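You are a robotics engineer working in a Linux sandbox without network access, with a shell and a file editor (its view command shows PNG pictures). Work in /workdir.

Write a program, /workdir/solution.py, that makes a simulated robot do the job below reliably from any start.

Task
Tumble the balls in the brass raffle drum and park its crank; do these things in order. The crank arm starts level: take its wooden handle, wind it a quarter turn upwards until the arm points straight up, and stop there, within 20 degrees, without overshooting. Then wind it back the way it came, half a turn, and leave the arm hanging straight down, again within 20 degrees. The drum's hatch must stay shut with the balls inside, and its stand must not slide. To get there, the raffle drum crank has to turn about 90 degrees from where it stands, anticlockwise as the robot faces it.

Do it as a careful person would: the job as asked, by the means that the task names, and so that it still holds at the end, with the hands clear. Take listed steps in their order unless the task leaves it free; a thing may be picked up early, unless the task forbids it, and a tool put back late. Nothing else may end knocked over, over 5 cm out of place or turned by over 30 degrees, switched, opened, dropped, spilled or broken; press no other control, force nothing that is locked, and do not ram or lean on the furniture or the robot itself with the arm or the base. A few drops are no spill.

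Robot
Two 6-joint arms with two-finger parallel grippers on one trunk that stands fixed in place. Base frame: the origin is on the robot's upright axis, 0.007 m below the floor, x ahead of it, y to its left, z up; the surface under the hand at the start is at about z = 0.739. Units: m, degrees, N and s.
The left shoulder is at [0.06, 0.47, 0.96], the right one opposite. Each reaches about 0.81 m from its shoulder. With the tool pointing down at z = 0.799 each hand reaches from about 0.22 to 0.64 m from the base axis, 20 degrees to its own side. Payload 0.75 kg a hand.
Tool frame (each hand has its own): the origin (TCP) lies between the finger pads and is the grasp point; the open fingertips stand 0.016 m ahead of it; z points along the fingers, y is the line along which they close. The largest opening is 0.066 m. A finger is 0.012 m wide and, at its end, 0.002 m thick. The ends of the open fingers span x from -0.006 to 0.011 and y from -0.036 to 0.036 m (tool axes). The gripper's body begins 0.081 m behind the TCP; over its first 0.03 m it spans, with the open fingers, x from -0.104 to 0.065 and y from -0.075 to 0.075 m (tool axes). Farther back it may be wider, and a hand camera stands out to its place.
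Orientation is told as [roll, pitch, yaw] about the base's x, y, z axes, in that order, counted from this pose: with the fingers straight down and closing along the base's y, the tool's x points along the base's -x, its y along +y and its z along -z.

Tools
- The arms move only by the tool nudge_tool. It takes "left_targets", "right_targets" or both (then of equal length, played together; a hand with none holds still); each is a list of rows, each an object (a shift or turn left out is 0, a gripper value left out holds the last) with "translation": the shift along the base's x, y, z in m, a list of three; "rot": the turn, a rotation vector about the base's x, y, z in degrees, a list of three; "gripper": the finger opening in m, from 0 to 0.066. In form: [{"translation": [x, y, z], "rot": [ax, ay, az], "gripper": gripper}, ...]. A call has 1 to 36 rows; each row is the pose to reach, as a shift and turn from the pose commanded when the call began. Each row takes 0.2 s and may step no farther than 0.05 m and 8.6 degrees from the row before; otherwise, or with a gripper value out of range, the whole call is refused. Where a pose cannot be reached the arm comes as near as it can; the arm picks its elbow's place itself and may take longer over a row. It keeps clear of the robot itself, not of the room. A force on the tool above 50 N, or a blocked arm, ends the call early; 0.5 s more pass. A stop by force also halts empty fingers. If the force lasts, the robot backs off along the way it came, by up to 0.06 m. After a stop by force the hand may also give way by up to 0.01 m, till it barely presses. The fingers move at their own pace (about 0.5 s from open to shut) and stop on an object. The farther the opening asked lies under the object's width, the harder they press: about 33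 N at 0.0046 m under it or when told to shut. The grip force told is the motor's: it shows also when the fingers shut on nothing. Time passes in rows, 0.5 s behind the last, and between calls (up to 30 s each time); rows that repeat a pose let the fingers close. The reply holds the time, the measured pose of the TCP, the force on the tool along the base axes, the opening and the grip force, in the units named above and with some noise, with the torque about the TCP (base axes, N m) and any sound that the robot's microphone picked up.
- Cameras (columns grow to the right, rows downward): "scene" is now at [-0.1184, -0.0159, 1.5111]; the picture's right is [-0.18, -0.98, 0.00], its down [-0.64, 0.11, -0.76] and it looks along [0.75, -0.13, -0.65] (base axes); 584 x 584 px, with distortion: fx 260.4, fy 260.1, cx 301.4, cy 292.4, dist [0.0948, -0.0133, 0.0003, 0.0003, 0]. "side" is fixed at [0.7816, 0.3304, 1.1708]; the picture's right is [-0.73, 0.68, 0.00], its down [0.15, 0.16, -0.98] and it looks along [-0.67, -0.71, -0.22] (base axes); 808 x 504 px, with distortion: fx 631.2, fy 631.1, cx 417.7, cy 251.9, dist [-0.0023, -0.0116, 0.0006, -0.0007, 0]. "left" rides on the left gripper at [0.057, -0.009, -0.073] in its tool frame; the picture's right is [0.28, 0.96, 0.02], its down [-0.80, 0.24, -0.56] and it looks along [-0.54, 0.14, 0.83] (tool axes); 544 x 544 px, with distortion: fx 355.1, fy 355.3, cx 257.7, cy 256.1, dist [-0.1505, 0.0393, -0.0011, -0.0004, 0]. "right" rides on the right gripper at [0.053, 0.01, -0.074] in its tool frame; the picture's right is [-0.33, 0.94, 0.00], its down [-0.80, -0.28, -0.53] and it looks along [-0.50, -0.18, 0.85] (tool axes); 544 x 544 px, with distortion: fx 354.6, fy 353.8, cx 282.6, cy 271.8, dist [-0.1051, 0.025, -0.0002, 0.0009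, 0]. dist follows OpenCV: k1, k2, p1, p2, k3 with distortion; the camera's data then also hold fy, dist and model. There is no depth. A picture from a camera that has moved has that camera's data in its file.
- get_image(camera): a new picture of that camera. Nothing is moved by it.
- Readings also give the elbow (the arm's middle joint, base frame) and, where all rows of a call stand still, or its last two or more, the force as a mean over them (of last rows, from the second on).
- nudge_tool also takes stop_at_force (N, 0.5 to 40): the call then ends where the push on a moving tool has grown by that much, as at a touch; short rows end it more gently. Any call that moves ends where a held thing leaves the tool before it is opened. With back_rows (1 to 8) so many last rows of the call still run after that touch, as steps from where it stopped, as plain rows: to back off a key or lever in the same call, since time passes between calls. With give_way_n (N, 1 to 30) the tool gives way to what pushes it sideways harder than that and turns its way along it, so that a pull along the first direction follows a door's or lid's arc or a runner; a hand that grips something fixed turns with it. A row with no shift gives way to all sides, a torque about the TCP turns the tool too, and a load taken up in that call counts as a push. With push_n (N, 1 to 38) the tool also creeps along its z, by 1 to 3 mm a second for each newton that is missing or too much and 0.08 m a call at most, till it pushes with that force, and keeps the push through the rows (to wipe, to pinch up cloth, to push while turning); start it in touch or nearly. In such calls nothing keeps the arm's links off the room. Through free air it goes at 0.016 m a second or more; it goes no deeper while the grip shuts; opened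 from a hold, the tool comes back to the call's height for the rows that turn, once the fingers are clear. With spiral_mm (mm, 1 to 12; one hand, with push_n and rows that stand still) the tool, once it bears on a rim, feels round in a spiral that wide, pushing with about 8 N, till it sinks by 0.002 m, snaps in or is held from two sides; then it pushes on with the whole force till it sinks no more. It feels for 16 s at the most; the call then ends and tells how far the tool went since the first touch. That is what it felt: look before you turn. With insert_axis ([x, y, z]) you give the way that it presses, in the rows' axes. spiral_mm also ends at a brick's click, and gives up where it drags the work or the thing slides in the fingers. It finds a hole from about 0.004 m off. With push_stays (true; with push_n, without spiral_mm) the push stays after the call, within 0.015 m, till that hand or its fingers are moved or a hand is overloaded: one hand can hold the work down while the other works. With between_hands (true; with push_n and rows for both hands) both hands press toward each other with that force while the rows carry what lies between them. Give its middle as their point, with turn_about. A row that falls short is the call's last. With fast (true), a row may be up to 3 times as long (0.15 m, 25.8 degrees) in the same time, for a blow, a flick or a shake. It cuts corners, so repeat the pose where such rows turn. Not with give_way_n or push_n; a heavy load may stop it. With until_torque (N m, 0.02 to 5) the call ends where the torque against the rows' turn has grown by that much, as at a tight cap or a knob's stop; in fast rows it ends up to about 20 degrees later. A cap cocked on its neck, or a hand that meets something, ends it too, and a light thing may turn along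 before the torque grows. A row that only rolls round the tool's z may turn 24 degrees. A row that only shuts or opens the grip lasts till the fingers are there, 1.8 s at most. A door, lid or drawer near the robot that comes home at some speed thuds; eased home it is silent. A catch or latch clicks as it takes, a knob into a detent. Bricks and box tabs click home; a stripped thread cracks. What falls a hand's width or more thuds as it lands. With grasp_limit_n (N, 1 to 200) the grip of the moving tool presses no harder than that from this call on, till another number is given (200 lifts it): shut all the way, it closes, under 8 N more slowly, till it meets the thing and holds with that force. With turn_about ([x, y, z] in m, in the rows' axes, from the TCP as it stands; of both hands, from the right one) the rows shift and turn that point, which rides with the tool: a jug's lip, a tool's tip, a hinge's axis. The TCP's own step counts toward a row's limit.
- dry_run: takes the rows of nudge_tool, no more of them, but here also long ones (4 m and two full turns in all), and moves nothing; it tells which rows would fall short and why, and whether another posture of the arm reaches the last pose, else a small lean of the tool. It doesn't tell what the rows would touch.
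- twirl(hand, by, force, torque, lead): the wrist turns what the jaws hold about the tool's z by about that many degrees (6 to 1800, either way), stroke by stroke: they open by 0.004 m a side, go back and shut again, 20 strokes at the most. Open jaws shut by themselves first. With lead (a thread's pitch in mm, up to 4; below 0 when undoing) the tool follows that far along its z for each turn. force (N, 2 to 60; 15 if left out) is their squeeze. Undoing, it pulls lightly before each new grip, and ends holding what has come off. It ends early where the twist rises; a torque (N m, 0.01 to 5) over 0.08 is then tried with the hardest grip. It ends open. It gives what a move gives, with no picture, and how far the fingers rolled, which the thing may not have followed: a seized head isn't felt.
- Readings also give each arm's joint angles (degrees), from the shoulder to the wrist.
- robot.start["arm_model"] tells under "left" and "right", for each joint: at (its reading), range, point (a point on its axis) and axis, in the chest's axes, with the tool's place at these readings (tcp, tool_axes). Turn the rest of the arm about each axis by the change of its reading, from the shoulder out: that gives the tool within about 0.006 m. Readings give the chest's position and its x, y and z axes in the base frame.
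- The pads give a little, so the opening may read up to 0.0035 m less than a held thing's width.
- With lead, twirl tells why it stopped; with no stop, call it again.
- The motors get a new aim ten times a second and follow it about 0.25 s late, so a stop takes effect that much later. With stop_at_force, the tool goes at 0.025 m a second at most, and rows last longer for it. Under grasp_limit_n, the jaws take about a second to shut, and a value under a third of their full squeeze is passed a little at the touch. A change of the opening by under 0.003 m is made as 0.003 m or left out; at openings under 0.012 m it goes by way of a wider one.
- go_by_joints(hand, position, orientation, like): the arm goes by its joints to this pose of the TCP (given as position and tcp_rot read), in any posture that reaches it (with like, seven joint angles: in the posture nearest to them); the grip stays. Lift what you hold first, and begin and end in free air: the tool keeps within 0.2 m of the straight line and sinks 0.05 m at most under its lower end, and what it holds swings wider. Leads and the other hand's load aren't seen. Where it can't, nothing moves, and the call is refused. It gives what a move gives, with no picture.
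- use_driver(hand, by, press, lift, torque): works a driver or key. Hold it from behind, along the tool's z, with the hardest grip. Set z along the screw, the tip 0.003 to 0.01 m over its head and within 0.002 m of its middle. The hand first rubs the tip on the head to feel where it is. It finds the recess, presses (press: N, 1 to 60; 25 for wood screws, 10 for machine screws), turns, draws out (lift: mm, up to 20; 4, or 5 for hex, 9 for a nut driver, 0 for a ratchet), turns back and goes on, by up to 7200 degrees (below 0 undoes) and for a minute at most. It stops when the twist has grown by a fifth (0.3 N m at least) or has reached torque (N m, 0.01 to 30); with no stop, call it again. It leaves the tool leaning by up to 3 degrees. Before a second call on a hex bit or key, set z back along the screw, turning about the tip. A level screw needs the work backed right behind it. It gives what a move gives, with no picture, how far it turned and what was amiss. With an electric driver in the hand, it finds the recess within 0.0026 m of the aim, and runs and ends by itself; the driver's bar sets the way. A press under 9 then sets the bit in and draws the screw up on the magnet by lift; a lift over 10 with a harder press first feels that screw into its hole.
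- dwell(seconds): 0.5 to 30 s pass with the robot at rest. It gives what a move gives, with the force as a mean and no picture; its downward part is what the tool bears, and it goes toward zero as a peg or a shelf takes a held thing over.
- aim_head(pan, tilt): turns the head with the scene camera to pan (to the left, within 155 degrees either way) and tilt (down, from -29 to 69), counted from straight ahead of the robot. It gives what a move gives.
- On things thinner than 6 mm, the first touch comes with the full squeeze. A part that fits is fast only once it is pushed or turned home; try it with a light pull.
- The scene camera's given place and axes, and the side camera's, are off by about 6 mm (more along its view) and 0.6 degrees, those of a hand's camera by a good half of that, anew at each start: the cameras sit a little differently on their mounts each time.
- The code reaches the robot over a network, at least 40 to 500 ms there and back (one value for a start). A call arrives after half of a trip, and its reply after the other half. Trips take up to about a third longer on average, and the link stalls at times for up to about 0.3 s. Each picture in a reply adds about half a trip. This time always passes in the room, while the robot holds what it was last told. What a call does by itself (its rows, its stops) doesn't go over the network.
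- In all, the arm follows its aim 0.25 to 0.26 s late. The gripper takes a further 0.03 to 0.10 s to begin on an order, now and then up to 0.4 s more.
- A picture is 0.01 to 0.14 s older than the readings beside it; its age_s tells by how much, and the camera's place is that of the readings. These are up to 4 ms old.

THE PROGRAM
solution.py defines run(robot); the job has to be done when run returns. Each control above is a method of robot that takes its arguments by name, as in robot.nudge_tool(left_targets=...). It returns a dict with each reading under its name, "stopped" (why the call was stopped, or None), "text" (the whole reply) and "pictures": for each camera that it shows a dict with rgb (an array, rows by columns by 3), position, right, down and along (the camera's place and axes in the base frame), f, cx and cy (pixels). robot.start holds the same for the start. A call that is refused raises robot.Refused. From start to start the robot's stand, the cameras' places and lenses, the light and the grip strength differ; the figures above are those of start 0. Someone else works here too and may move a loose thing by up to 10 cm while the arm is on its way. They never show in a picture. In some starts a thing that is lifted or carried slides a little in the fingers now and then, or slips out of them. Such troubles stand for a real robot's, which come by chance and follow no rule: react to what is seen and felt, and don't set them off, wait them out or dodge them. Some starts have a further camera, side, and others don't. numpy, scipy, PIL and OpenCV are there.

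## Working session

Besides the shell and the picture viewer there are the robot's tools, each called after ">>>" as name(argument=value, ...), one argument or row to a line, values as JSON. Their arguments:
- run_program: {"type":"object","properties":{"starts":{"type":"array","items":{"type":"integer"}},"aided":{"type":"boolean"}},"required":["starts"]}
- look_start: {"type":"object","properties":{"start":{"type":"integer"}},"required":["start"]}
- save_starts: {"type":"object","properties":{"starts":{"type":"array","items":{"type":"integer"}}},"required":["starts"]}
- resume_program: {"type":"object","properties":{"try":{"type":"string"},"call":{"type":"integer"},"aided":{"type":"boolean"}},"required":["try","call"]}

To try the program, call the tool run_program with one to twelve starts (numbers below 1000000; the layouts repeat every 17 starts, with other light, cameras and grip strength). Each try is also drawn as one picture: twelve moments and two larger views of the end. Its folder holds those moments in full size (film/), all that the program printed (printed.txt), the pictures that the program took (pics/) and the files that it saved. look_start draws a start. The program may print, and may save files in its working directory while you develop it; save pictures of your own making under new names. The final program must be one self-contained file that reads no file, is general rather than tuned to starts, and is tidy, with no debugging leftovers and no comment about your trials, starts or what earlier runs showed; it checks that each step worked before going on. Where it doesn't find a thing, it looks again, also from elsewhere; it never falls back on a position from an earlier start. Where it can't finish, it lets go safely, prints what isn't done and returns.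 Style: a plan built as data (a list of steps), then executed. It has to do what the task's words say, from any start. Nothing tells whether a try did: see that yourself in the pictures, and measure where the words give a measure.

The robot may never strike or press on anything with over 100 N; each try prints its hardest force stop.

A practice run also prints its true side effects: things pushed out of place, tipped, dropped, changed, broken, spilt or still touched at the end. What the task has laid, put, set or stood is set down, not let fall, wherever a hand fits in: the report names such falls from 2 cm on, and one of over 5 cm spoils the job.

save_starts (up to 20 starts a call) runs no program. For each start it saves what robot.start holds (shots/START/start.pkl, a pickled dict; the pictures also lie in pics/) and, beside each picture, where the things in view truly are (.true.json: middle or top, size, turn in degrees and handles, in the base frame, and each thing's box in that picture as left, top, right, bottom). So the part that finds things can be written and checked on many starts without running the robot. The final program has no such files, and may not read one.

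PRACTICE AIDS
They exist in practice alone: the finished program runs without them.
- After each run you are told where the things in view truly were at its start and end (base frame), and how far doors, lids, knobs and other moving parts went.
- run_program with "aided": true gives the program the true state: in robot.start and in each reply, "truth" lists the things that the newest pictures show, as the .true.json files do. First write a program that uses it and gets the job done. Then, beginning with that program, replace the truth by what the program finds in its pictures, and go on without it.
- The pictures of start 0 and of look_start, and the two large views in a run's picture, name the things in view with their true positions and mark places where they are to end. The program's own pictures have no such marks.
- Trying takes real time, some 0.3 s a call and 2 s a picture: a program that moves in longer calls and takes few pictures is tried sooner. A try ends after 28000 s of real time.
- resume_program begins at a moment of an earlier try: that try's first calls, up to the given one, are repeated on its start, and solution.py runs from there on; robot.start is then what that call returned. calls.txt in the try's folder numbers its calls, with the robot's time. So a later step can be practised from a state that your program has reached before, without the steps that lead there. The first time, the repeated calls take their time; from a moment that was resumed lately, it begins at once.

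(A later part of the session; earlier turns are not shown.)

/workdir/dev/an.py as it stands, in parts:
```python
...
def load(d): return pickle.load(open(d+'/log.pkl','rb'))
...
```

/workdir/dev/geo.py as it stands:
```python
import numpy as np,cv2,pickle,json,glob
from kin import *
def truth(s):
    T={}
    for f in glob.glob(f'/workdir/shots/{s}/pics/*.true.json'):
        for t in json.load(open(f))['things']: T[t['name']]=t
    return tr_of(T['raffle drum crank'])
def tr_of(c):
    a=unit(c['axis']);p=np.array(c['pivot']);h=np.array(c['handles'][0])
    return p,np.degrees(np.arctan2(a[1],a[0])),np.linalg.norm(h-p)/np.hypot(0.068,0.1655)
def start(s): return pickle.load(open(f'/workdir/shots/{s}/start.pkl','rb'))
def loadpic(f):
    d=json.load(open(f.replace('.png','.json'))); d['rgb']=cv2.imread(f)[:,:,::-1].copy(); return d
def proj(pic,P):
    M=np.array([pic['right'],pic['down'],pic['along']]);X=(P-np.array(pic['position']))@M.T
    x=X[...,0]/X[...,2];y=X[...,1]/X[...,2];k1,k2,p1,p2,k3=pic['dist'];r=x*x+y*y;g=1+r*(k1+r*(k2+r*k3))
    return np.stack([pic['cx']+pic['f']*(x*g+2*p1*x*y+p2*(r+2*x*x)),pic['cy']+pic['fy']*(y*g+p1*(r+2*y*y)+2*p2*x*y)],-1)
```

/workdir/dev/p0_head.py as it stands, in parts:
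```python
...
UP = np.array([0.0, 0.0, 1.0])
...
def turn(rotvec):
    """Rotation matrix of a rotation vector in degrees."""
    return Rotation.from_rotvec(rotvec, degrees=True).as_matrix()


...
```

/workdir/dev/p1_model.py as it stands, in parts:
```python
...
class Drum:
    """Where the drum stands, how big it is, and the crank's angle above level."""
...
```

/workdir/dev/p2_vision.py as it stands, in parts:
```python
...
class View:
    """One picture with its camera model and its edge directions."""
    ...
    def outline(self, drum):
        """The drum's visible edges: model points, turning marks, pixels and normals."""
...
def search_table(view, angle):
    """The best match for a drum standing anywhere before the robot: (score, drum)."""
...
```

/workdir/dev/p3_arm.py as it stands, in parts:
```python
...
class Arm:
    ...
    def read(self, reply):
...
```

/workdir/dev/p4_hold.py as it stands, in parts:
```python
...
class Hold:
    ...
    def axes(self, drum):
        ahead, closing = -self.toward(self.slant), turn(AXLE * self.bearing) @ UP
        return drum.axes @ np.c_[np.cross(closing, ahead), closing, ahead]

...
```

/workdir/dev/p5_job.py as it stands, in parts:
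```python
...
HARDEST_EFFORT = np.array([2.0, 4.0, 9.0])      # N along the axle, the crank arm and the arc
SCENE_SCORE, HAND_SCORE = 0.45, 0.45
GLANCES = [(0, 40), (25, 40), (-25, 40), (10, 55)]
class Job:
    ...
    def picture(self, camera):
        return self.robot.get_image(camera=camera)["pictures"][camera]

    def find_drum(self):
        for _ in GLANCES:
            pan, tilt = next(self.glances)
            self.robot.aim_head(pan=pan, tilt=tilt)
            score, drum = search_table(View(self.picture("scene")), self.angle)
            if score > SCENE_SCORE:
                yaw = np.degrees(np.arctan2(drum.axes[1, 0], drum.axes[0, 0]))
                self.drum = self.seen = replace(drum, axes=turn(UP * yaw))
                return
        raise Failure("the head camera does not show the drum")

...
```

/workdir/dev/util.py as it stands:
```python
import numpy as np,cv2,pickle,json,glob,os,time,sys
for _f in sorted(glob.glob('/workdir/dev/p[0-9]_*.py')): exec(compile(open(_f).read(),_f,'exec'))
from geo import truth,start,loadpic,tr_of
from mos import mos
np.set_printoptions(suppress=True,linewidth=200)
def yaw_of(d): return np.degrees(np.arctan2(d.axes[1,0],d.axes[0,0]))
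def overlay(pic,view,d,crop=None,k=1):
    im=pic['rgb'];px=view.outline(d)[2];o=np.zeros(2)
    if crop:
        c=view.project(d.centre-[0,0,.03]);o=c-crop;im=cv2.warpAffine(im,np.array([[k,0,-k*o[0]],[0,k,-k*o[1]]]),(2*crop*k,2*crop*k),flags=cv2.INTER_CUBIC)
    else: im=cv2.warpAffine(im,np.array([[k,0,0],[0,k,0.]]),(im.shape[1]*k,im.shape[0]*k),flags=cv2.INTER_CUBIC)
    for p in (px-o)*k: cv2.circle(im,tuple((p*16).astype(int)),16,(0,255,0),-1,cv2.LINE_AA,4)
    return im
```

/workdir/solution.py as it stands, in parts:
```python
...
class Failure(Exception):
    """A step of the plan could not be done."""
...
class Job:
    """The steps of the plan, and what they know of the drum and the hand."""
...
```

>>> run_program(
  starts=[4,11,1,7,9,16],
  aided=true,
)

```text
start 4: the program ran to its end; ended at 147 s after 120 calls; force stops 0; side effects: none; picture: runs/012_start4/film.png
truly, at the start (base frame, m): raffle drum crank middle [0.565, -0.106, 0.991], turned to 89.8 degrees (shut 0.0, open 360.0); raffle ball middle [0.537, -0.042, 0.91], turned 125.0 degrees; raffle ball middle [0.566, -0.084, 0.91], turned 125.0 degrees; raffle ball middle [0.593, -0.065, 0.929], turned 125.0 degrees; raffle ball middle [0.595, -0.126, 0.91], turned 125.0 degrees; die middle [0.418, -0.287, 0.82], turned -114.0 degrees; raffle ball middle [0.622, -0.108, 0.929], turned 125.0 degrees; raffle drum hatch middle [0.659, -0.051, 0.99], turned to 0.0 degrees (shut 0.0, open 115.0); raffle ball middle [0.624, -0.169, 0.91], turned 125.0 degrees; raffle ball middle [0.651, -0.15, 0.929], turned 125.0 degrees
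truly, at the end (base frame, m): raffle drum crank middle [0.574, -0.1, 0.979], turned to 7.0 degrees (shut 0.0, open 360.0); raffle ball middle [0.597, -0.076, 0.917], turned 111.0 degrees; raffle drum hatch middle [0.591, -0.098, 1.086], turned to -0.0 degrees (shut 0.0, open 115.0); raffle ball middle [0.619, -0.107, 0.917], turned 61.0 degrees; raffle drum middle [0.58, -0.106, 0.906], turned 125.0 degrees; die middle [0.425, -0.48, 0.82], turned 150.0 degrees; die middle [0.418, -0.367, 0.82], turned 167.0 degrees; die middle [0.458, -0.412, 0.82], turned 167.0 degrees; raffle ball middle [0.641, -0.138, 0.917], turned 25.0 degrees; dice cup middle [0.516, -0.557, 0.859], turned 112.0 degrees; die middle [0.418, -0.287, 0.82], turned -114.0 degrees; die middle [0.506, -0.383, 0.82], turned 154.0 degrees; raffle ball middle [0.678, -0.152, 0.947], turned -102.0 degrees; raffle ball middle [0.662, -0.17, 0.917], turned 19.0 degrees
truly, parts that move: raffle drum crank turns from 0 (shut) to 360 (open) degrees: 89.8 at the start, 7 to 174.9 on the way, 7 at the end; raffle drum hatch turns from 0 (shut) to 115 (open) degrees: 0 at the start, 0 to 0.1 on the way, -0 at the end
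fault shift (drum axes) [-0.096  0.029  0.   ]
Trying to find the crank: the hand camera does not show the drum.
Done: the crank hangs 7 degrees from straight down.

start 11: the program ran to its end; ended at 112 s after 109 calls; force stops 0; side effects: none; picture: runs/012_start11/film.png
truly, at the start (base frame, m): raffle drum crank middle [0.656, -0.029, 0.983], turned to 89.8 degrees (shut 0.0, open 360.0); dice cup middle [0.505, -0.508, 0.849], turned 37.0 degrees; die middle [0.543, -0.416, 0.812], turned 45.0 degrees; die middle [0.491, -0.309, 0.812], turned -172.0 degrees; die middle [0.482, -0.259, 0.812], turned -161.0 degrees; black rook middle [0.562, -0.638, 0.846], turned 176.0 degrees
truly, at the end (base frame, m): raffle drum crank middle [0.667, -0.03, 0.97], turned to 2.9 degrees (shut 0.0, open 360.0); raffle ball middle [0.679, 0.04, 0.914], turned 121.0 degrees; raffle ball middle [0.717, 0.054, 0.912], turned -23.0 degrees; raffle ball middle [0.711, 0.015, 0.912], turned -172.0 degrees; raffle ball middle [0.673, -0.001, 0.914], turned 16.0 degrees; raffle ball middle [0.705, -0.025, 0.912], turned -109.0 degrees; raffle drum hatch middle [0.673, -0.038, 1.078], turned to -0.0 degrees (shut 0.0, open 115.0); raffle ball middle [0.689, -0.062, 0.913], turned -23.0 degrees; raffle drum middle [0.667, -0.037, 0.898], turned 82.0 degrees; dice cup middle [0.505, -0.508, 0.849], turned 37.0 degrees; raffle ball middle [0.694, -0.102, 0.912], turned 141.0 degrees; raffle ball middle [0.675, -0.138, 0.913], turned 167.0 degrees; die middle [0.491, -0.309, 0.812], turned -172.0 degrees
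truly, parts that move: raffle drum crank turns from 0 (shut) to 360 (open) degrees: 89.8 at the start, 2.9 to 175.6 on the way, 2.9 at the end; raffle drum hatch turns from 0 (shut) to 115 (open) degrees: 0 at the start, 0 to 0.2 on the way, -0 at the end
fault shift (drum axes) [-0.016 -0.099  0.   ]
Trying to find the crank: the crank's arc is out of the arm's reach.
Done: the crank hangs 3 degrees from straight down.

start 1: the program ran to its end; ended at 113 s after 108 calls; force stops 0; side effects: none; picture: runs/012_start1/film.png
truly, at the start (base frame, m): raffle drum crank middle [0.633, -0.105, 0.952], turned to 89.8 degrees (shut 0.0, open 360.0); die middle [0.421, -0.31, 0.787], turned 160.0 degrees; raffle ball middle [0.606, -0.043, 0.874], turned 125.0 degrees; die middle [0.47, -0.326, 0.787], turned 165.0 degrees; raffle ball middle [0.632, -0.025, 0.892], turned 125.0 degrees
truly, at the end (base frame, m): raffle drum crank middle [0.642, -0.099, 0.94], turned to 5.4 degrees (shut 0.0, open 360.0); raffle ball middle [0.62, -0.007, 0.881], turned 77.0 degrees; raffle ball middle [0.645, -0.031, 0.891], turned 152.0 degrees; raffle ball middle [0.659, -0.064, 0.881], turned -156.0 degrees; raffle drum hatch middle [0.656, -0.098, 1.043], turned to -0.0 degrees (shut 0.0, open 115.0); raffle ball middle [0.686, -0.079, 0.9], turned -169.0 degrees; raffle drum middle [0.647, -0.104, 0.87], turned 124.0 degrees; raffle ball middle [0.691, -0.11, 0.881], turned 140.0 degrees; raffle ball middle [0.717, -0.132, 0.894], turned 114.0 degrees; die middle [0.442, -0.462, 0.787], turned 98.0 degrees; raffle ball middle [0.728, -0.165, 0.881], turned -177.0 degrees; raffle ball middle [0.746, -0.153, 0.911], turned 148.0 degrees;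 dice cup middle [0.517, -0.53, 0.823], turned 139.0 degrees; die middle [0.421, -0.31, 0.787], turned 160.0 degrees
truly, parts that move: raffle drum crank turns from 0 (shut) to 360 (open) degrees: 89.8 at the start, 5.4 to 175.7 on the way, 5.4 at the end; raffle drum hatch turns from 0 (shut) to 115 (open) degrees: 0 at the start, 0 to 0.2 on the way, -0 at the end
fault shift (drum axes) [-0.016  0.099  0.   ]
Done: the crank hangs 5 degrees from straight down.

start 7: the program ran to its end; ended at 124 s after 114 calls; force stops 0; side effects: none; picture: runs/012_start7/film.png
truly, at the start (base frame, m): raffle drum crank middle [0.579, -0.14, 0.904], turned to 89.8 degrees (shut 0.0, open 360.0); raffle ball middle [0.535, -0.093, 0.832], turned 145.0 degrees; die middle [0.436, -0.199, 0.748], turned -122.0 degrees; raffle ball middle [0.553, -0.067, 0.851], turned 145.0 degrees; die middle [0.408, -0.277, 0.748], turned 154.0 degrees; raffle ball middle [0.573, -0.12, 0.832], turned 145.0 degrees; raffle ball middle [0.591, -0.094, 0.851], turned 145.0 degrees; die middle [0.45, -0.319, 0.748], turned 146.0 degrees; raffle ball middle [0.611, -0.147, 0.832], turned 145.0 degrees; raffle drum hatch middle [0.642, -0.063, 0.903], turned to 0.0 degrees (shut 0.0, open 115.0); raffle ball middle [0.629, -0.121, 0.851], turned 145.0 degrees; die middle [0.512, -0.318, 0.748], turned 176.0 degrees; die middle [0.427, -0.401, 0.748], turned 92.0 degrees; raffle ball middle [0.646, -0.179, 0.835], turned 145.0 degrees; raffle ball middle [0.666, -0.15, 0.849], turned 145.0 degrees; raffle drum middle [0.591, -0.134, 0.826], turned 145.0 degrees
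truly, at the end (base frame, m): raffle drum crank middle [0.585, -0.131, 0.893], turned to 5.2 degrees (shut 0.0, open 360.0); raffle ball middle [0.543, -0.048, 0.855], turned -4.0 degrees; raffle ball middle [0.562, -0.076, 0.839], turned -73.0 degrees; die middle [0.436, -0.199, 0.748], turned -122.0 degrees; raffle ball middle [0.588, -0.071, 0.865], turned -72.0 degrees; raffle ball middle [0.593, -0.098, 0.839], turned -57.0 degrees; raffle drum hatch middle [0.597, -0.126, 0.991], turned to -0.0 degrees (shut 0.0, open 115.0); die middle [0.408, -0.277, 0.748], turned 154.0 degrees; raffle ball middle [0.626, -0.113, 0.848], turned 83.0 degrees; raffle drum middle [0.591, -0.134, 0.826], turned 144.0 degrees; raffle ball middle [0.651, -0.139, 0.839], turned -144.0 degrees; die middle [0.45, -0.319, 0.748], turned 146.0 degrees; die middle [0.512, -0.318, 0.748], turned 176.0 degrees; raffle ball middle [0.69, -0.141, 0.869], turned -137.0 degrees; raffle ball middle [0.682, -0.161, 0.839], turned -79.0 degrees; die middle [0.427, -0.401, 0.748], turned 92.0 degrees
truly, parts that move: raffle drum crank turns from 0 (shut) to 360 (open) degrees: 89.8 at the start, 5.2 to 175.8 on the way, 5.2 at the end; raffle drum hatch turns from 0 (shut) to 115 (open) degrees: 0 at the start, 0 to 0.2 on the way, -0 at the end
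fault shift (drum axes) [0.035 0.094 0.   ]
Done: the crank hangs 5 degrees from straight down.

start 9: the program ran to its end; ended at 139 s after 112 calls; force stops 0; side effects: none; picture: runs/012_start9/film.png
truly, at the start (base frame, m): raffle drum crank middle [0.671, 0.287, 1.0], turned to 89.8 degrees (shut 0.0, open 360.0)
truly, at the end (base frame, m): raffle drum crank middle [0.678, 0.294, 0.987], turned to 5.2 degrees (shut 0.0, open 360.0); raffle ball middle [0.675, 0.356, 0.927], turned 102.0 degrees; raffle drum hatch middle [0.691, 0.295, 1.096], turned to -0.0 degrees (shut 0.0, open 115.0); raffle ball middle [0.701, 0.326, 0.931], turned 69.0 degrees; raffle ball middle [0.719, 0.291, 0.927], turned 127.0 degrees; raffle drum middle [0.683, 0.289, 0.914], turned 127.0 degrees; raffle ball middle [0.749, 0.289, 0.954], turned 66.0 degrees; raffle ball middle [0.744, 0.26, 0.927], turned 151.0 degrees; raffle ball middle [0.773, 0.258, 0.954], turned -175.0 degrees; raffle ball middle [0.769, 0.229, 0.927], turned 129.0 degrees
truly, parts that move: raffle drum crank turns from 0 (shut) to 360 (open) degrees: 89.8 at the start, 5 to 176.4 on the way, 5.2 at the end; raffle drum hatch turns from 0 (shut) to 115 (open) degrees: 0 at the start, 0 to 0.2 on the way, -0 at the end
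fault shift (drum axes) [0.047 0.088 0.   ]
Done: the crank hangs 5 degrees from straight down.

start 16: the program ran to its end; ended at 117 s after 109 calls; force stops 0; side effects: none; picture: runs/012_start16/film.png
truly, at the start (base frame, m): raffle drum crank middle [0.659, -0.028, 0.884], turned to 89.8 degrees (shut 0.0, open 360.0); die middle [0.477, -0.184, 0.73], turned -136.0 degrees; die middle [0.502, -0.251, 0.73], turned 100.0 degrees
truly, at the end (base frame, m): raffle drum crank middle [0.669, -0.027, 0.873], turned to 5.2 degrees (shut 0.0, open 360.0); raffle ball middle [0.696, 0.055, 0.82], turned 153.0 degrees; raffle ball middle [0.698, 0.018, 0.82], turned -75.0 degrees; raffle ball middle [0.717, -0.002, 0.845], turned 149.0 degrees; raffle drum hatch middle [0.68, -0.033, 0.97], turned to -0.0 degrees (shut 0.0, open 115.0); raffle ball middle [0.7, -0.024, 0.82], turned 117.0 degrees; raffle ball middle [0.715, -0.053, 0.839], turned -51.0 degrees; raffle drum middle [0.671, -0.034, 0.808], turned 93.0 degrees; raffle ball middle [0.703, -0.083, 0.82], turned 129.0 degrees; raffle ball middle [0.705, -0.12, 0.82], turned -40.0 degrees; raffle ball middle [0.727, -0.118, 0.851], turned -22.0 degrees
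truly, parts that move: raffle drum crank turns from 0 (shut) to 360 (open) degrees: 89.8 at the start, 5.2 to 174.8 on the way, 5.2 at the end; raffle drum hatch turns from 0 (shut) to 115 (open) degrees: 0 at the start, 0 to 0.2 on the way, -0 at the end
fault shift (drum axes) [-0.078 -0.063  0.   ]
Trying to find the crank: the crank's arc is out of the arm's reach.
Done: the crank hangs 5 degrees from straight down.
```

```bash
cd /workdir/dev; OMP_NUM_THREADS=1 python sm.py ../runs/012_start*
cat > fault2.py <<'E'


_ws2=Job.wind_step
_cnt={'n':0}
def ws2(s,step,effort):
    _cnt['n']+=1
    if 'at' not in _cnt:
        rng=np.random.default_rng(int(abs(s.drum.centre[0])*1e6))
        _cnt['at']={int(rng.integers(5,15)),int(rng.integers(20,36))}
    o=_ws2(s,step,effort)
    if _cnt['n'] in _cnt['at']: raise Failure('injected at %.0f'%s.angle)
    return o
Job.wind_step=ws2
E
cat p?_*.py hook.py fault2.py > ../solution.py
```

```text
012_start1 b25/40 scene[0.65] sc0.63 bad0 slide max0 end0 yaw0.0 top85 end-85 verr5.0 ferr5.0 vis3 roll-1..8 push3.6 n38 stops0 grasps 1
012_start11 b5/55 scene[0.66, 0.65] sc0.63 bad0 slide max1 end1 yaw0.6 top85 end-87 verr0.8 ferr1.1 vis4 roll1..12 push2.7 n37 stops0 grasps 1
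012_start16 b35/40 scene[0.63, 0.65] sc0.68 bad0 slide max1 end1 yaw0.6 top85 end-85 verr0.6 ferr0.8 vis1 roll-3..5 push4.4 n37 stops1 grasps 1
012_start4 b25/35 scene[0.7, 0.51] sc0.25 bad2 slide max0 end0 yaw0.0 top85 end-83 verr24.1 ferr13.1 vis3 roll1..25 push2.3 n40 stops2 grasps 1
012_start7 b85/35 scene[0.64] sc0.61 bad0 slide max1 end0 yaw0.3 top85 end-85 verr0.8 ferr1.4 vis4 roll-2..19 push3.3 n37 stops2 grasps 2
012_start9 b85/40 scene[0.64] sc0.65 bad0 slide max2 end2 yaw0.5 top86 end-85 verr1.0 ferr1.3 vis3 roll-0..19 push3.1 n37 stops0 grasps 2
```

>>> run_program(
  starts=[2,6,8,10,13],
  aided=true,
)

```text
start 2: the program ran to its end; ended at 217 s after 160 calls; force stops 0; side effects: none; picture: runs/013_start2/film.png
truly, at the start (base frame, m): raffle drum crank middle [0.461, -0.154, 0.869], turned to 89.8 degrees (shut 0.0, open 360.0); raffle ball middle [0.46, -0.093, 0.801], turned 100.0 degrees; raffle ball middle [0.491, -0.088, 0.818], turned 100.0 degrees; raffle ball middle [0.469, -0.137, 0.8], turned 100.0 degrees; raffle ball middle [0.5, -0.131, 0.818], turned 100.0 degrees; raffle drum hatch middle [0.555, -0.145, 0.868], turned to 0.0 degrees (shut 0.0, open 115.0); raffle ball middle [0.477, -0.181, 0.8], turned 100.0 degrees; raffle ball middle [0.507, -0.175, 0.818], turned 100.0 degrees; raffle ball middle [0.484, -0.224, 0.8], turned 100.0 degrees; raffle ball middle [0.515, -0.219, 0.818], turned 100.0 degrees; raffle drum middle [0.473, -0.159, 0.795], turned 100.0 degrees; die middle [0.329, -0.278, 0.72], turned -109.0 degrees; die middle [0.334, -0.365, 0.72], turned 180.0 degrees; die middle [0.386, -0.383, 0.72], turned 96.0 degrees; die middle [0.315, -0.415, 0.72], turned 93.0 degrees
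truly, at the end (base frame, m): raffle drum crank middle [0.47, -0.152, 0.858], turned to 5.7 degrees (shut 0.0, open 360.0); raffle ball middle [0.486, -0.07, 0.806], turned -58.0 degrees; raffle ball middle [0.492, -0.105, 0.806], turned 77.0 degrees; raffle ball middle [0.513, -0.121, 0.831], turned -174.0 degrees; raffle drum hatch middle [0.482, -0.157, 0.951], turned to -0.0 degrees (shut 0.0, open 115.0); raffle ball middle [0.498, -0.142, 0.806], turned -75.0 degrees; raffle ball middle [0.514, -0.17, 0.821], turned -22.0 degrees; raffle drum middle [0.472, -0.158, 0.795], turned 100.0 degrees; raffle ball middle [0.508, -0.202, 0.806], turned -37.0 degrees; raffle ball middle [0.53, -0.204, 0.835], turned 28.0 degrees; raffle ball middle [0.515, -0.237, 0.806], turned 17.0 degrees; die middle [0.329, -0.278, 0.72], turned -109.0 degrees; dice cup middle [0.333, -0.545, 0.754], turned 39.0 degrees
truly, parts that move: raffle drum crank turns from 0 (shut) to 360 (open) degrees: 89.8 at the start, 5.7 to 176.1 on the way, 5.7 at the end; raffle drum hatch turns from 0 (shut) to 115 (open) degrees: 0 at the start, 0 to 0.2 on the way, -0 at the end
Trying to wind the crank straight up: injected at 46.
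Trying to wind the crank back to hang straight down: injected at 7.
Done: the crank hangs 6 degrees from straight down.

start 6: the program ran to its end; ended at 205 s after 156 calls; force stops 0; side effects: none; picture: runs/013_start6/film.png
truly, at the start (base frame, m): raffle drum crank middle [0.598, 0.186, 0.992], turned to 89.8 degrees (shut 0.0, open 360.0); raffle ball middle [0.604, 0.256, 0.911], turned 96.0 degrees; raffle ball middle [0.636, 0.259, 0.93], turned 96.0 degrees; raffle ball middle [0.609, 0.205, 0.911], turned 96.0 degrees
truly, at the end (base frame, m): raffle drum crank middle [0.61, 0.187, 0.98], turned to 3.3 degrees (shut 0.0, open 360.0); raffle ball middle [0.638, 0.282, 0.92], turned -35.0 degrees; raffle ball middle [0.641, 0.245, 0.92], turned 65.0 degrees; raffle ball middle [0.645, 0.208, 0.92], turned -173.0 degrees; raffle drum hatch middle [0.618, 0.181, 1.087], turned to -0.0 degrees (shut 0.0, open 115.0); raffle ball middle [0.649, 0.171, 0.92], turned 42.0 degrees; raffle drum middle [0.611, 0.18, 0.907], turned 96.0 degrees; raffle ball middle [0.624, 0.144, 0.921], turned 69.0 degrees; raffle ball middle [0.654, 0.122, 0.92], turned -76.0 degrees; raffle ball middle [0.621, 0.081, 0.922], turned 137.0 degrees; raffle ball middle [0.657, 0.085, 0.92], turned -58.0 degrees
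truly, parts that move: raffle drum crank turns from 0 (shut) to 360 (open) degrees: 89.8 at the start, 3.3 to 176.2 on the way, 3.3 at the end; raffle drum hatch turns from 0 (shut) to 115 (open) degrees: 0 at the start, 0 to 0.2 on the way, -0 at the end
Trying to wind the crank straight up: injected at 71.
Trying to wind the crank back to hang straight down: injected at 31.
Done: the crank hangs 3 degrees from straight down.

start 8: the program ran to its end; ended at 230 s after 154 calls; force stops 0; side effects: none; picture: runs/013_start8/film.png
truly, at the start (base frame, m): raffle drum crank middle [0.615, -0.069, 0.868], turned to 89.8 degrees (shut 0.0, open 360.0); black pawn middle [0.515, -0.642, 0.745], turned 168.0 degrees; black rook middle [0.524, -0.601, 0.745], turned 168.0 degrees; black pawn middle [0.556, -0.651, 0.745], turned 168.0 degrees; white pawn middle [0.471, -0.846, 0.745], turned -12.0 degrees; black knight middle [0.564, -0.61, 0.749], turned 168.0 degrees; white pawn middle [0.512, -0.855, 0.745], turned -12.0 degrees; black pawn middle [0.596, -0.66, 0.745], turned 168.0 degrees; black bishop middle [0.605, -0.619, 0.751], turned 168.0 degrees; dice cup middle [0.539, -0.471, 0.752], turned 45.0 degrees; white pawn middle [0.553, -0.864, 0.745], turned -12.0 degrees; black pawn middle [0.637, -0.668, 0.745], turned 168.0 degrees; black king middle [0.646, -0.628, 0.76], turned 168.0 degrees; white rook middle [0.508, -0.936, 0.745], turned 2.0 degrees; die middle [0.439, -0.409, 0.718], turned 124.0 degrees; white pawn middle [0.593, -0.873, 0.745], turned -12.0 degrees
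truly, at the end (base frame, m): raffle drum crank middle [0.625, -0.068, 0.857], turned to 5.5 degrees (shut 0.0, open 360.0); raffle ball middle [0.65, 0.012, 0.804], turned 118.0 degrees; raffle ball middle [0.671, 0.015, 0.833], turned 132.0 degrees; raffle ball middle [0.67, -0.021, 0.829], turned 84.0 degrees; raffle ball middle [0.654, -0.041, 0.804], turned 16.0 degrees; raffle drum hatch middle [0.636, -0.074, 0.952], turned to -0.0 degrees (shut 0.0, open 115.0); raffle ball middle [0.656, -0.077, 0.804], turned -7.0 degrees; raffle drum middle [0.626, -0.075, 0.793], turned 93.0 degrees; raffle ball middle [0.658, -0.112, 0.804], turned -150.0 degrees; raffle ball middle [0.675, -0.135, 0.826], turned -44.0 degrees; raffle ball middle [0.661, -0.16, 0.804], turned 145.0 degrees
truly, parts that move: raffle drum crank turns from 0 (shut) to 360 (open) degrees: 89.8 at the start, 5.5 to 174.7 on the way, 5.5 at the end; raffle drum hatch turns from 0 (shut) to 115 (open) degrees: 0 at the start, 0 to 0.2 on the way, -0 at the end
Trying to wind the crank back to hang straight down: injected at 74.
Trying to wind the crank back to hang straight down: injected at 9.
Done: the crank hangs 6 degrees from straight down.

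start 10: the program ran to its end; ended at 206 s after 172 calls; force stops 0; side effects: none; picture: runs/013_start10/film.png
truly, at the start (base frame, m): raffle drum crank middle [0.663, -0.107, 0.968], turned to 89.8 degrees (shut 0.0, open 360.0); die middle [0.499, -0.155, 0.802], turned 146.0 degrees; die middle [0.511, -0.227, 0.802], turned 175.0 degrees; raffle ball middle [0.641, -0.029, 0.91], turned 140.0 degrees
truly, at the end (base frame, m): raffle drum crank middle [0.67, -0.099, 0.956], turned to 4.9 degrees (shut 0.0, open 360.0); raffle ball middle [0.624, -0.016, 0.898], turned 160.0 degrees; raffle ball middle [0.651, -0.014, 0.925], turned -49.0 degrees; die middle [0.499, -0.155, 0.802], turned 146.0 degrees; raffle ball middle [0.683, -0.065, 0.898], turned 132.0 degrees; raffle ball middle [0.698, -0.049, 0.929], turned -18.0 degrees; raffle drum hatch middle [0.682, -0.096, 1.06], turned to -0.0 degrees (shut 0.0, open 115.0); die middle [0.511, -0.227, 0.802], turned 175.0 degrees; raffle ball middle [0.712, -0.09, 0.898], turned -152.0 degrees; raffle drum middle [0.676, -0.103, 0.886], turned 140.0 degrees; raffle ball middle [0.741, -0.115, 0.898], turned 136.0 degrees; dice cup middle [0.487, -0.496, 0.845], turned 83.0 degrees; die middle [0.567, -0.285, 0.802], turned 134.0 degrees; die middle [0.446, -0.378, 0.802], turned 40.0 degrees; raffle ball middle [0.771, -0.139, 0.898], turned 174.0 degrees; die middle [0.531, -0.346, 0.802], turned 146.0 degrees
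truly, parts that move: raffle drum crank turns from 0 (shut) to 360 (open) degrees: 89.8 at the start, 4.9 to 177.1 on the way, 4.9 at the end; raffle drum hatch turns from 0 (shut) to 115 (open) degrees: 0 at the start, 0 to 0.2 on the way, -0 at the end
Trying to wind the crank straight up: injected at 74.
Trying to wind the crank back to hang straight down: injected at -15.
Done: the crank hangs 5 degrees from straight down.

start 13: the program ran to its end; ended at 247 s after 160 calls; force stops 0; side effects: none; picture: runs/013_start13/film.png
truly, at the start (base frame, m): raffle drum crank middle [0.656, 0.419, 0.978], turned to 89.7 degrees (shut 0.0, open 360.0)
truly, at the end (base frame, m): raffle drum crank middle [0.668, 0.418, 0.966], turned to 4.8 degrees (shut 0.0, open 360.0); raffle ball middle [0.674, 0.503, 0.912], turned 112.0 degrees; raffle ball middle [0.715, 0.499, 0.908], turned 153.0 degrees; raffle ball middle [0.709, 0.458, 0.908], turned 81.0 degrees; raffle ball middle [0.677, 0.43, 0.91], turned 67.0 degrees; raffle drum hatch middle [0.677, 0.409, 1.072], turned to -0.0 degrees (shut 0.0, open 115.0); raffle ball middle [0.659, 0.379, 0.911], turned 17.0 degrees; raffle ball middle [0.698, 0.394, 0.908], turned 125.0 degrees; raffle drum middle [0.668, 0.41, 0.894], turned 81.0 degrees; raffle ball middle [0.692, 0.352, 0.908], turned -169.0 degrees; raffle ball middle [0.685, 0.311, 0.908], turned -121.0 degrees
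truly, parts that move: raffle drum crank turns from 0 (shut) to 360 (open) degrees: 89.7 at the start, 4.8 to 176.7 on the way, 4.8 at the end; raffle drum hatch turns from 0 (shut) to 115 (open) degrees: -0 at the start, -0 to 0.2 on the way, -0 at the end
Trying to wind the crank straight up: injected at 85.
Trying to wind the crank back to hang straight down: injected at -56.
Done: the crank hangs 6 degrees from straight down.
```

```bash
cd /workdir/dev; export OMP_NUM_THREADS=1; python sm.py ../runs/013_start*; python tb.py ../runs/012_start4; cat an.py tb.py
```

```text
013_start10 b35/35 scene[0.68, 0.69, 0.67] sc0.56 bad0 slide max0 end0 yaw0.0 top87 end-85 verr1.7 ferr1.7 vis2 roll-0..26 push3.5 n40 stops4 grasps 4
013_start13 b5/60 scene[0.71, 0.69, 0.69] sc0.62 bad0 slide max0 end0 yaw0.0 top87 end-85 verr1.7 ferr1.5 vis3 roll-3..13 push2.2 n38 stops0 grasps 3
013_start2 b95/40 scene[0.63, 0.66, 0.63] sc0.66 bad0 slide max1 end1 yaw0.0 top86 end-84 verr1.2 ferr1.2 vis2 roll1..18 push4.4 n38 stops2 grasps 3
013_start6 b5/45 scene[0.68, 0.67, 0.68] sc0.64 bad0 slide max0 end0 yaw0.0 top86 end-87 verr1.4 ferr1.4 vis1 roll-2..6 push2.6 n36 stops0 grasps 3
013_start8 b45/35 scene[0.59, 0.62, 0.62] sc0.67 bad0 slide max1 end1 yaw0.0 top84 end-84 verr0.9 ferr1.6 vis1 roll-1..18 push2.5 n35 stops1 grasps 3
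Hold(bearing=25, slant=35, way_in=14.0)
0 sc0.26! a-17 f0 T-13 sl0,0 udn-153,33,32 w66 
1 sc0.25! a-37 f0 T-13 sl0,0 udn-135,23,37 w66 
2 sc0.70 a-13 f-13 T-13 sl0,0 udn-99,-39,8 w66 
3 sc0.70 a-13 f-13 T-13 sl0,0 udn-77,-20,-1 w66 
4 sc0.70 a-13 f-13 T-13 sl0,0 udn-67,-20,2 w66 
5 sc0.68 a-13 f-13 T-13 sl0,0 udn-35,-9,1 w66 
6 sc0.68 a-13 f-13 T-13 sl0,0 udn-1,2,1 w66 
7 sc0.66 a-13 f-13 T-13 sl0,0 udn0,2,2 w21 
8 sc0.66 a-7 f-7 T-7 sl0,0 udn0,1,2 w21 E0,0,2 m0,1,4 
9 sc0.66 a1 f1 T1 sl0,0 udn0,1,2 w22 E0,0,2 m0,1,0 
10 sc0.64 a6 f6 T6 sl0,0 udn0,2,2 w21 E0,0,2 m0,0,3 
11 sc0.66 a13 f12 T12 sl0,0 udn0,2,2 w22 E0,0,2 m1,0,2 
12 sc0.67 a20 f20 T20 sl0,0 udn0,3,1 w21 E0,0,2 m1,1,1 
13 sc0.66 a25 f26 T26 sl0,0 udn0,3,2 w21 E0,1,2 m1,0,3 
14 sc0.65 a34 f34 T34 sl0,0 udn0,3,1 w21 E0,0,2 m0,0,0 
15 sc0.71 a42 f42 T42 sl0,0 udn0,4,2 w20 E0,0,2 m0,0,0 
16 sc0.71 a48 f48 T48 sl0,0 udn0,5,2 w20 E0,0,2 m1,0,3 
17 sc0.69 a54 f54 T54 sl0,0 udn0,6,2 w20 E0,0,2 m0,0,1 
18 sc0.66 a61 f61 T61 sl0,0 udn0,6,2 w20 E0,0,2 m0,0,2 
19 sc0.67 a68 f68 T67 sl0,0 udn-1,8,1 w20 E0,0,2 m0,0,0 
20 sc0.64 a75 f76 T75 sl0,0 udn0,9,1 w20 E0,0,2 m0,0,-1 
21 sc0.65 a81 f82 T82 sl0,0 udn0,11,1 w19 E0,0,1 m1,0,1 
22 sc0.69 a85 f85 T85 sl0,0 udn0,11,2 w19 E0,0,1 m1,-1,2 
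23 sc0.63 a76 f76 T76 sl0,0 udn-1,10,1 w19 E0,0,-2 m-1,0,0 
24 sc0.67 a70 f70 T69 sl0,0 udn-1,9,1 w20 E0,0,-1 m0,0,-2 
25 sc0.68 a59 f59 T58 sl0,0 udn0,10,0 w20 E0,0,-1 m0,1,2 
26 sc0.67 a52 f52 T52 sl0,0 udn-1,8,1 w20 E0,0,0 m0,0,-1 
27 sc0.69 a44 f44 T44 sl0,0 udn0,9,1 w20 E0,0,0 m0,0,-1 
28 sc0.70 a38 f38 T37 sl0,0 udn-1,9,1 w20 E0,0,0 m0,0,-2 
29 sc0.64 a30 f30 T30 sl0,0 udn0,9,1 w20 E0,0,0 m0,0,-1 
30 sc0.66 a23 f23 T23 sl0,0 udn0,9,1 w20 E0,0,0 m0,0,-1 
31 sc0.66 a16 f16 T16 sl0,0 udn0,9,2 w20 E0,0,0 m0,0,-1 
32 sc0.66 a9 f9 T9 sl0,0 udn-1,9,1 w20 E0,0,0 m0,0,-1 
33 sc0.66 a3 f3 T2 sl0,0 udn0,10,2 w19 E0,0,0 m0,1,-1 
34 sc0.67 a-4 f-4 T-4 sl0,0 udn0,9,1 w20 E0,0,0 m0,0,-2 
35 sc0.65 a-11 f-11 T-11 sl0,0 udn0,9,2 w20 E0,0,0 m0,1,-1 
36 sc0.64 a-16 f-16 T-16 sl0,0 udn0,10,1 w20 E0,0,0 m0,1,-3 
37 sc0.66 a-24 f-24 T-24 sl0,0 udn0,9,2 w20 E0,1,0 m1,1,0 
38 sc0.66 a-30 f-30 T-30 sl0,0 udn0,10,2 w19 E0,1,0 m1,1,-1 
39 sc0.66 a-37 f-37 T-37 sl0,0 udn0,11,2 w19 E0,1,0 m1,1,-1 
40 sc0.70 a-45 f-46 T-46 sl0,0 udn0,11,2 w19 E0,1,0 m0,1,0 
41 sc0.71 a-53 f-54 T-53 sl0,0 udn1,11,2 w19 E0,1,0 m1,1,-1 
42 sc0.67 a-62 f-62 T-61 sl0,0 udn1,12,2 w19 E0,1,0 m1,1,-1 
43 sc0.70 a-68 f-69 T-68 sl0,0 udn0,13,2 w18 E1,1,0 m0,1,-2 
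44 sc0.69 a-75 f-76 T-75 sl0,0 udn1,15,2 w18 E1,2,0 m1,1,-1 
45 sc0.69 a-80 f-81 T-80 sl0,0 udn0,19,2 w17 E1,2,1 m1,0,-1 S
46 sc0.72 a-82 f-82 T-81 sl0,0 udn0,25,2 w16 E1,1,1 m0,-1,1 S
47 sc0.72 a-83 f-84 T-83 sl0,0 udn0,25,2 w16 E1,1,1 m1,1,-3 
48 sc0.73 a-83 f-83 T-83 sl0,0 udn-132,-124,-42 w66 
from util import *
def load(d): return pickle.load(open(d+'/log.pkl','rb'))
def frames(d):
    st,L=load(d);r=st;hold=None;fo=None
    for e in L:
        if e['kind']=='hold': hold=Hold(**e['hold'])
        if e['kind']=='follow': fo=e
        if 'reply' in e and 'left_position' in e['reply']: r=e['reply']
        if e['kind']=='get_image': im=e['reply']
        if e['kind']=='track':
            c=[t for t in im.get('truth',[]) if 'crank' in t['name']]
            R=Rotation.from_euler('xyz',r['left_tcp_rot'],degrees=True).as_matrix()@TOOL_DOWN
            yield dict(e,pic=list(im['pictures'].values())[0],r=r,p=np.array(r['left_position']),R=R,c=c[0] if c else None,hold=hold,fo=fo);fo=None
def view_of(f): return View(f['pic'],finger_solids(f['p'],f['R'],f['r']['left_width']),6)
if __name__=='__main__':
    F=list(frames(sys.argv[1]));print(F[0]['hold']);p0=None;o=[]
    I=lambda v:'%-15s'%str(np.round(np.asarray(v)*1000).astype(int))
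    for i,f in enumerate(F):
        d=Drum(**f['fit']);h=f['hold'];B=d.axes@turn(AXLE*h.bearing)
        s='%2d t%3d sc%.2f%s a%5.1f f%5.1f'%(i,f['r']['t'],f['score'],' ' if f.get('ok',1) else '!',d.angle,f.get('angle',0))
        if f['c']:
            p,yaw,k=tr_of(f['c']);hub=p+turn(UP*yaw)[:,0]*.137*k
            if p0 is None: p0,y0=hub,yaw
            s+=' T%5.1f slide%s%4.1f '%((f['c']['now']+90)%360-180,I((hub-p0)[:2])[:9],yaw-y0)
        if 'hub' in f:
            if not f['held']: h0=f['hub']
            s+='vis'+I(f['hub']-h0)[:13]
        s+=' udn'+I((h.position(d,d.angle)-f['p'])@B)+'w%.1f'%(f['r']['left_width']*1000)
        if f['fo']: s+=' miss'+I((f['fo']['got']-f['fo']['want'])@d.axes)+'F%.1f g%.0f/%.0f'%(f['fo'].get('push',0),f['r']['left_gripper_force'],f['fo'].get('grip',0))
        print(s,(f['r']['stopped'] or '')[29:39])
    idx=[int(x) for x in sys.argv[2:]] or np.unique(np.linspace(0,len(F)-1,8).astype(int))
    mos([overlay(F[i]['pic'],view_of(F[i]),Drum(**F[i]['fit'])) for i in idx],'/workdir/pics/m.png',4,440)
from an import *
F=list(frames(sys.argv[1]));sl=slice(*[int(x) for x in sys.argv[2:]]) if sys.argv[2:] else slice(None);print(F[0]['hold'])
I=lambda v,k=1000:','.join(str(int(round(x*k))) for x in v)
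p0=tr_of(F[0]['c'])[0] if F[0]['c'] else 0
for i,f in list(enumerate(F))[sl]:
    d=Drum(**f['fit']);s='%d sc%.2f%s a%.0f f%.0f'%(i,f['score'],'' if f['ok'] else '!',d.angle,f['angle'])
    if f['c']: s+=' T%.0f sl%s'%((f['c']['now']+90)%360-180,I((tr_of(f['c'])[0]-p0)[:2]))
    s+=' udn%s w%.0f'%(I(f['hold'].offsets(d,f['p'])),f['r']['left_width']*1000)
    if 'effort' in f: s+=' E%s m%s'%(I(f['effort'],1),I(f['cmiss']))
    print(s,'S' if f['r']['stopped'] else '')
```

```bash
cd /workdir/dev; export OMP_NUM_THREADS=1
python - <<'E'
s=open('p5_job.py').read()
old=s[s.index('            score, drum = search_table(View('):s.index('        raise Failure("the head camera does not')]
new='''            view = View(self.picture("scene"))
            for wound in (0, -20, 20):
                score, drum = search_table(view, self.angle + wound)
                if score > SCENE_SCORE:
                    yaw = np.degrees(np.arctan2(drum.axes[1, 0], drum.axes[0, 0]))
                    self.drum = self.seen = replace(drum, axes=turn(UP * yaw))
                    return
'''
open('p5_job.py','w').write(s.replace(old,new))
E
python - <<'E'
from geo import *
for s in range(17):
    p,y,k=truth(s);p2,y2,_=truth(s+17); print(s,p.round(3),round(y,1),'|',p2.round(3),round(y2,1))
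E
cat > t_wrong.py <<'E'
# score of the best wrong fit: blank out the drum in the parked scene pictures
from an import *
import glob
for d in sorted(glob.glob('../runs/01[23]_start*')):
    st,L=load(d)
    pic=[e for e in L if e['kind']=='get_image' and 'scene' in e['reply']['pictures']][0]['reply']['pictures']['scene']
    e=[e for e in L if e['kind']=='scene'][0];dr=Drum(**e['fit']);v=View(pic)
    px=v.outline(dr)[2];m=np.zeros(pic['rgb'].shape[:2],np.uint8);cv2.fillConvexPoly(m,cv2.convexHull(px.astype(np.int32)),255);m=cv2.dilate(m,np.ones((7,7)))
    p2=dict(pic,rgb=cv2.inpaint(np.ascontiguousarray(pic['rgb']).astype(np.uint8),m,3,cv2.INPAINT_TELEA))
    t=time.time();w=search_table(View(p2),0.)[0];t=time.time()-t
    o=search_table(v,30.)
    print(d[-12:],'true %.2f wrong %.2f  30off %.2f (%.0f mm) %.1fs'%(e['score'],w,o[0],1000*np.linalg.norm(o[1].centre-dr.centre),t),flush=True)
E
python t_wrong.py
```

```text
0 [ 0.526 -0.21   0.902] 130.1 | [ 0.526 -0.21   0.902] 130.1
1 [ 0.647 -0.104  0.952] 124.8 | [ 0.647 -0.104  0.952] 124.8
2 [ 0.473 -0.159  0.869] 99.7 | [ 0.473 -0.159  0.869] 99.7
3 [ 0.571 -0.171  0.869] 133.0 | [ 0.571 -0.171  0.869] 133.0
4 [ 0.58  -0.105  0.991] 124.8 | [ 0.58  -0.105  0.991] 124.8
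5 [0.719 0.22  0.986] 127.7 | [0.719 0.22  0.986] 127.7
6 [0.611 0.18  0.992] 95.8 | [0.611 0.18  0.992] 95.8
7 [ 0.591 -0.134  0.904] 144.7 | [ 0.591 -0.134  0.904] 144.7
8 [ 0.627 -0.075  0.868] 93.4 | [ 0.627 -0.075  0.868] 93.4
9 [0.685 0.288 1.   ] 126.4 | [0.685 0.288 1.   ] 126.4
10 [ 0.676 -0.103  0.968] 139.9 | [ 0.676 -0.103  0.968] 139.9
11 [ 0.667 -0.038  0.983] 81.4 | [ 0.667 -0.038  0.983] 81.4
12 [ 0.626 -0.181  0.958] 97.5 | [ 0.626 -0.181  0.958] 97.5
13 [0.667 0.41  0.978] 80.8 | [0.667 0.41  0.978] 80.8
14 [0.55  0.342 0.874] 126.4 | [0.55  0.342 0.874] 126.4
15 [ 0.682 -0.062  0.909] 112.4 | [ 0.682 -0.062  0.909] 112.4
16 [ 0.67  -0.034  0.885] 93.4 | [ 0.67  -0.034  0.885] 92.9
s/012_start1 true 0.65 wrong 0.38  30off 0.45 (9 mm) 4.0s
/012_start11 true 0.66 wrong 0.34  30off 0.48 (13 mm) 3.8s
/012_start16 true 0.63 wrong 0.36  30off 0.52 (9 mm) 3.8s
s/012_start4 true 0.70 wrong 0.34  30off 0.44 (9 mm) 4.4s
s/012_start7 true 0.64 wrong 0.35  30off 0.43 (8 mm) 4.0s
s/012_start9 true 0.64 wrong 0.44  30off 0.48 (19 mm) 3.8s
/013_start10 true 0.68 wrong 0.32  30off 0.39 (54 mm) 4.2s
/013_start13 true 0.71 wrong 0.41  30off 0.48 (21 mm) 4.4s
s/013_start2 true 0.63 wrong 0.41  30off 0.48 (13 mm) 4.5s
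s/013_start6 true 0.68 wrong 0.42  30off 0.49 (16 mm) 4.3s
s/013_start8 true 0.59 wrong 0.36  30off 0.48 (6 mm) 4.1s
```

```bash
cd /workdir/dev; sed -i 's/SCENE_SCORE, HAND_SCORE = 0.45, 0.45/SCENE_SCORE, HAND_SCORE = 0.48, 0.45/' p5_job.py; cat p?_*.py > ../solution.py; cd ..; python -m pyflakes solution.py 2>&1 | head; python -c "import solution"; awk 'length>100' solution.py | wc -l; tail -5 solution.py; grep -n "pickle\|open(\|truth" solution.py
```

```text
python3.13: No module named pyflakes
0
    for index, step in enumerate(PLAN):
        if not carry_out(job, *step):
            print("Not done: " + "; ".join(name for name, _, _ in PLAN[index:]) + ".")
            return
    print(f"Done: the crank hangs {abs(job.angle - BOTTOM):.0f} degrees from straight down.")
```

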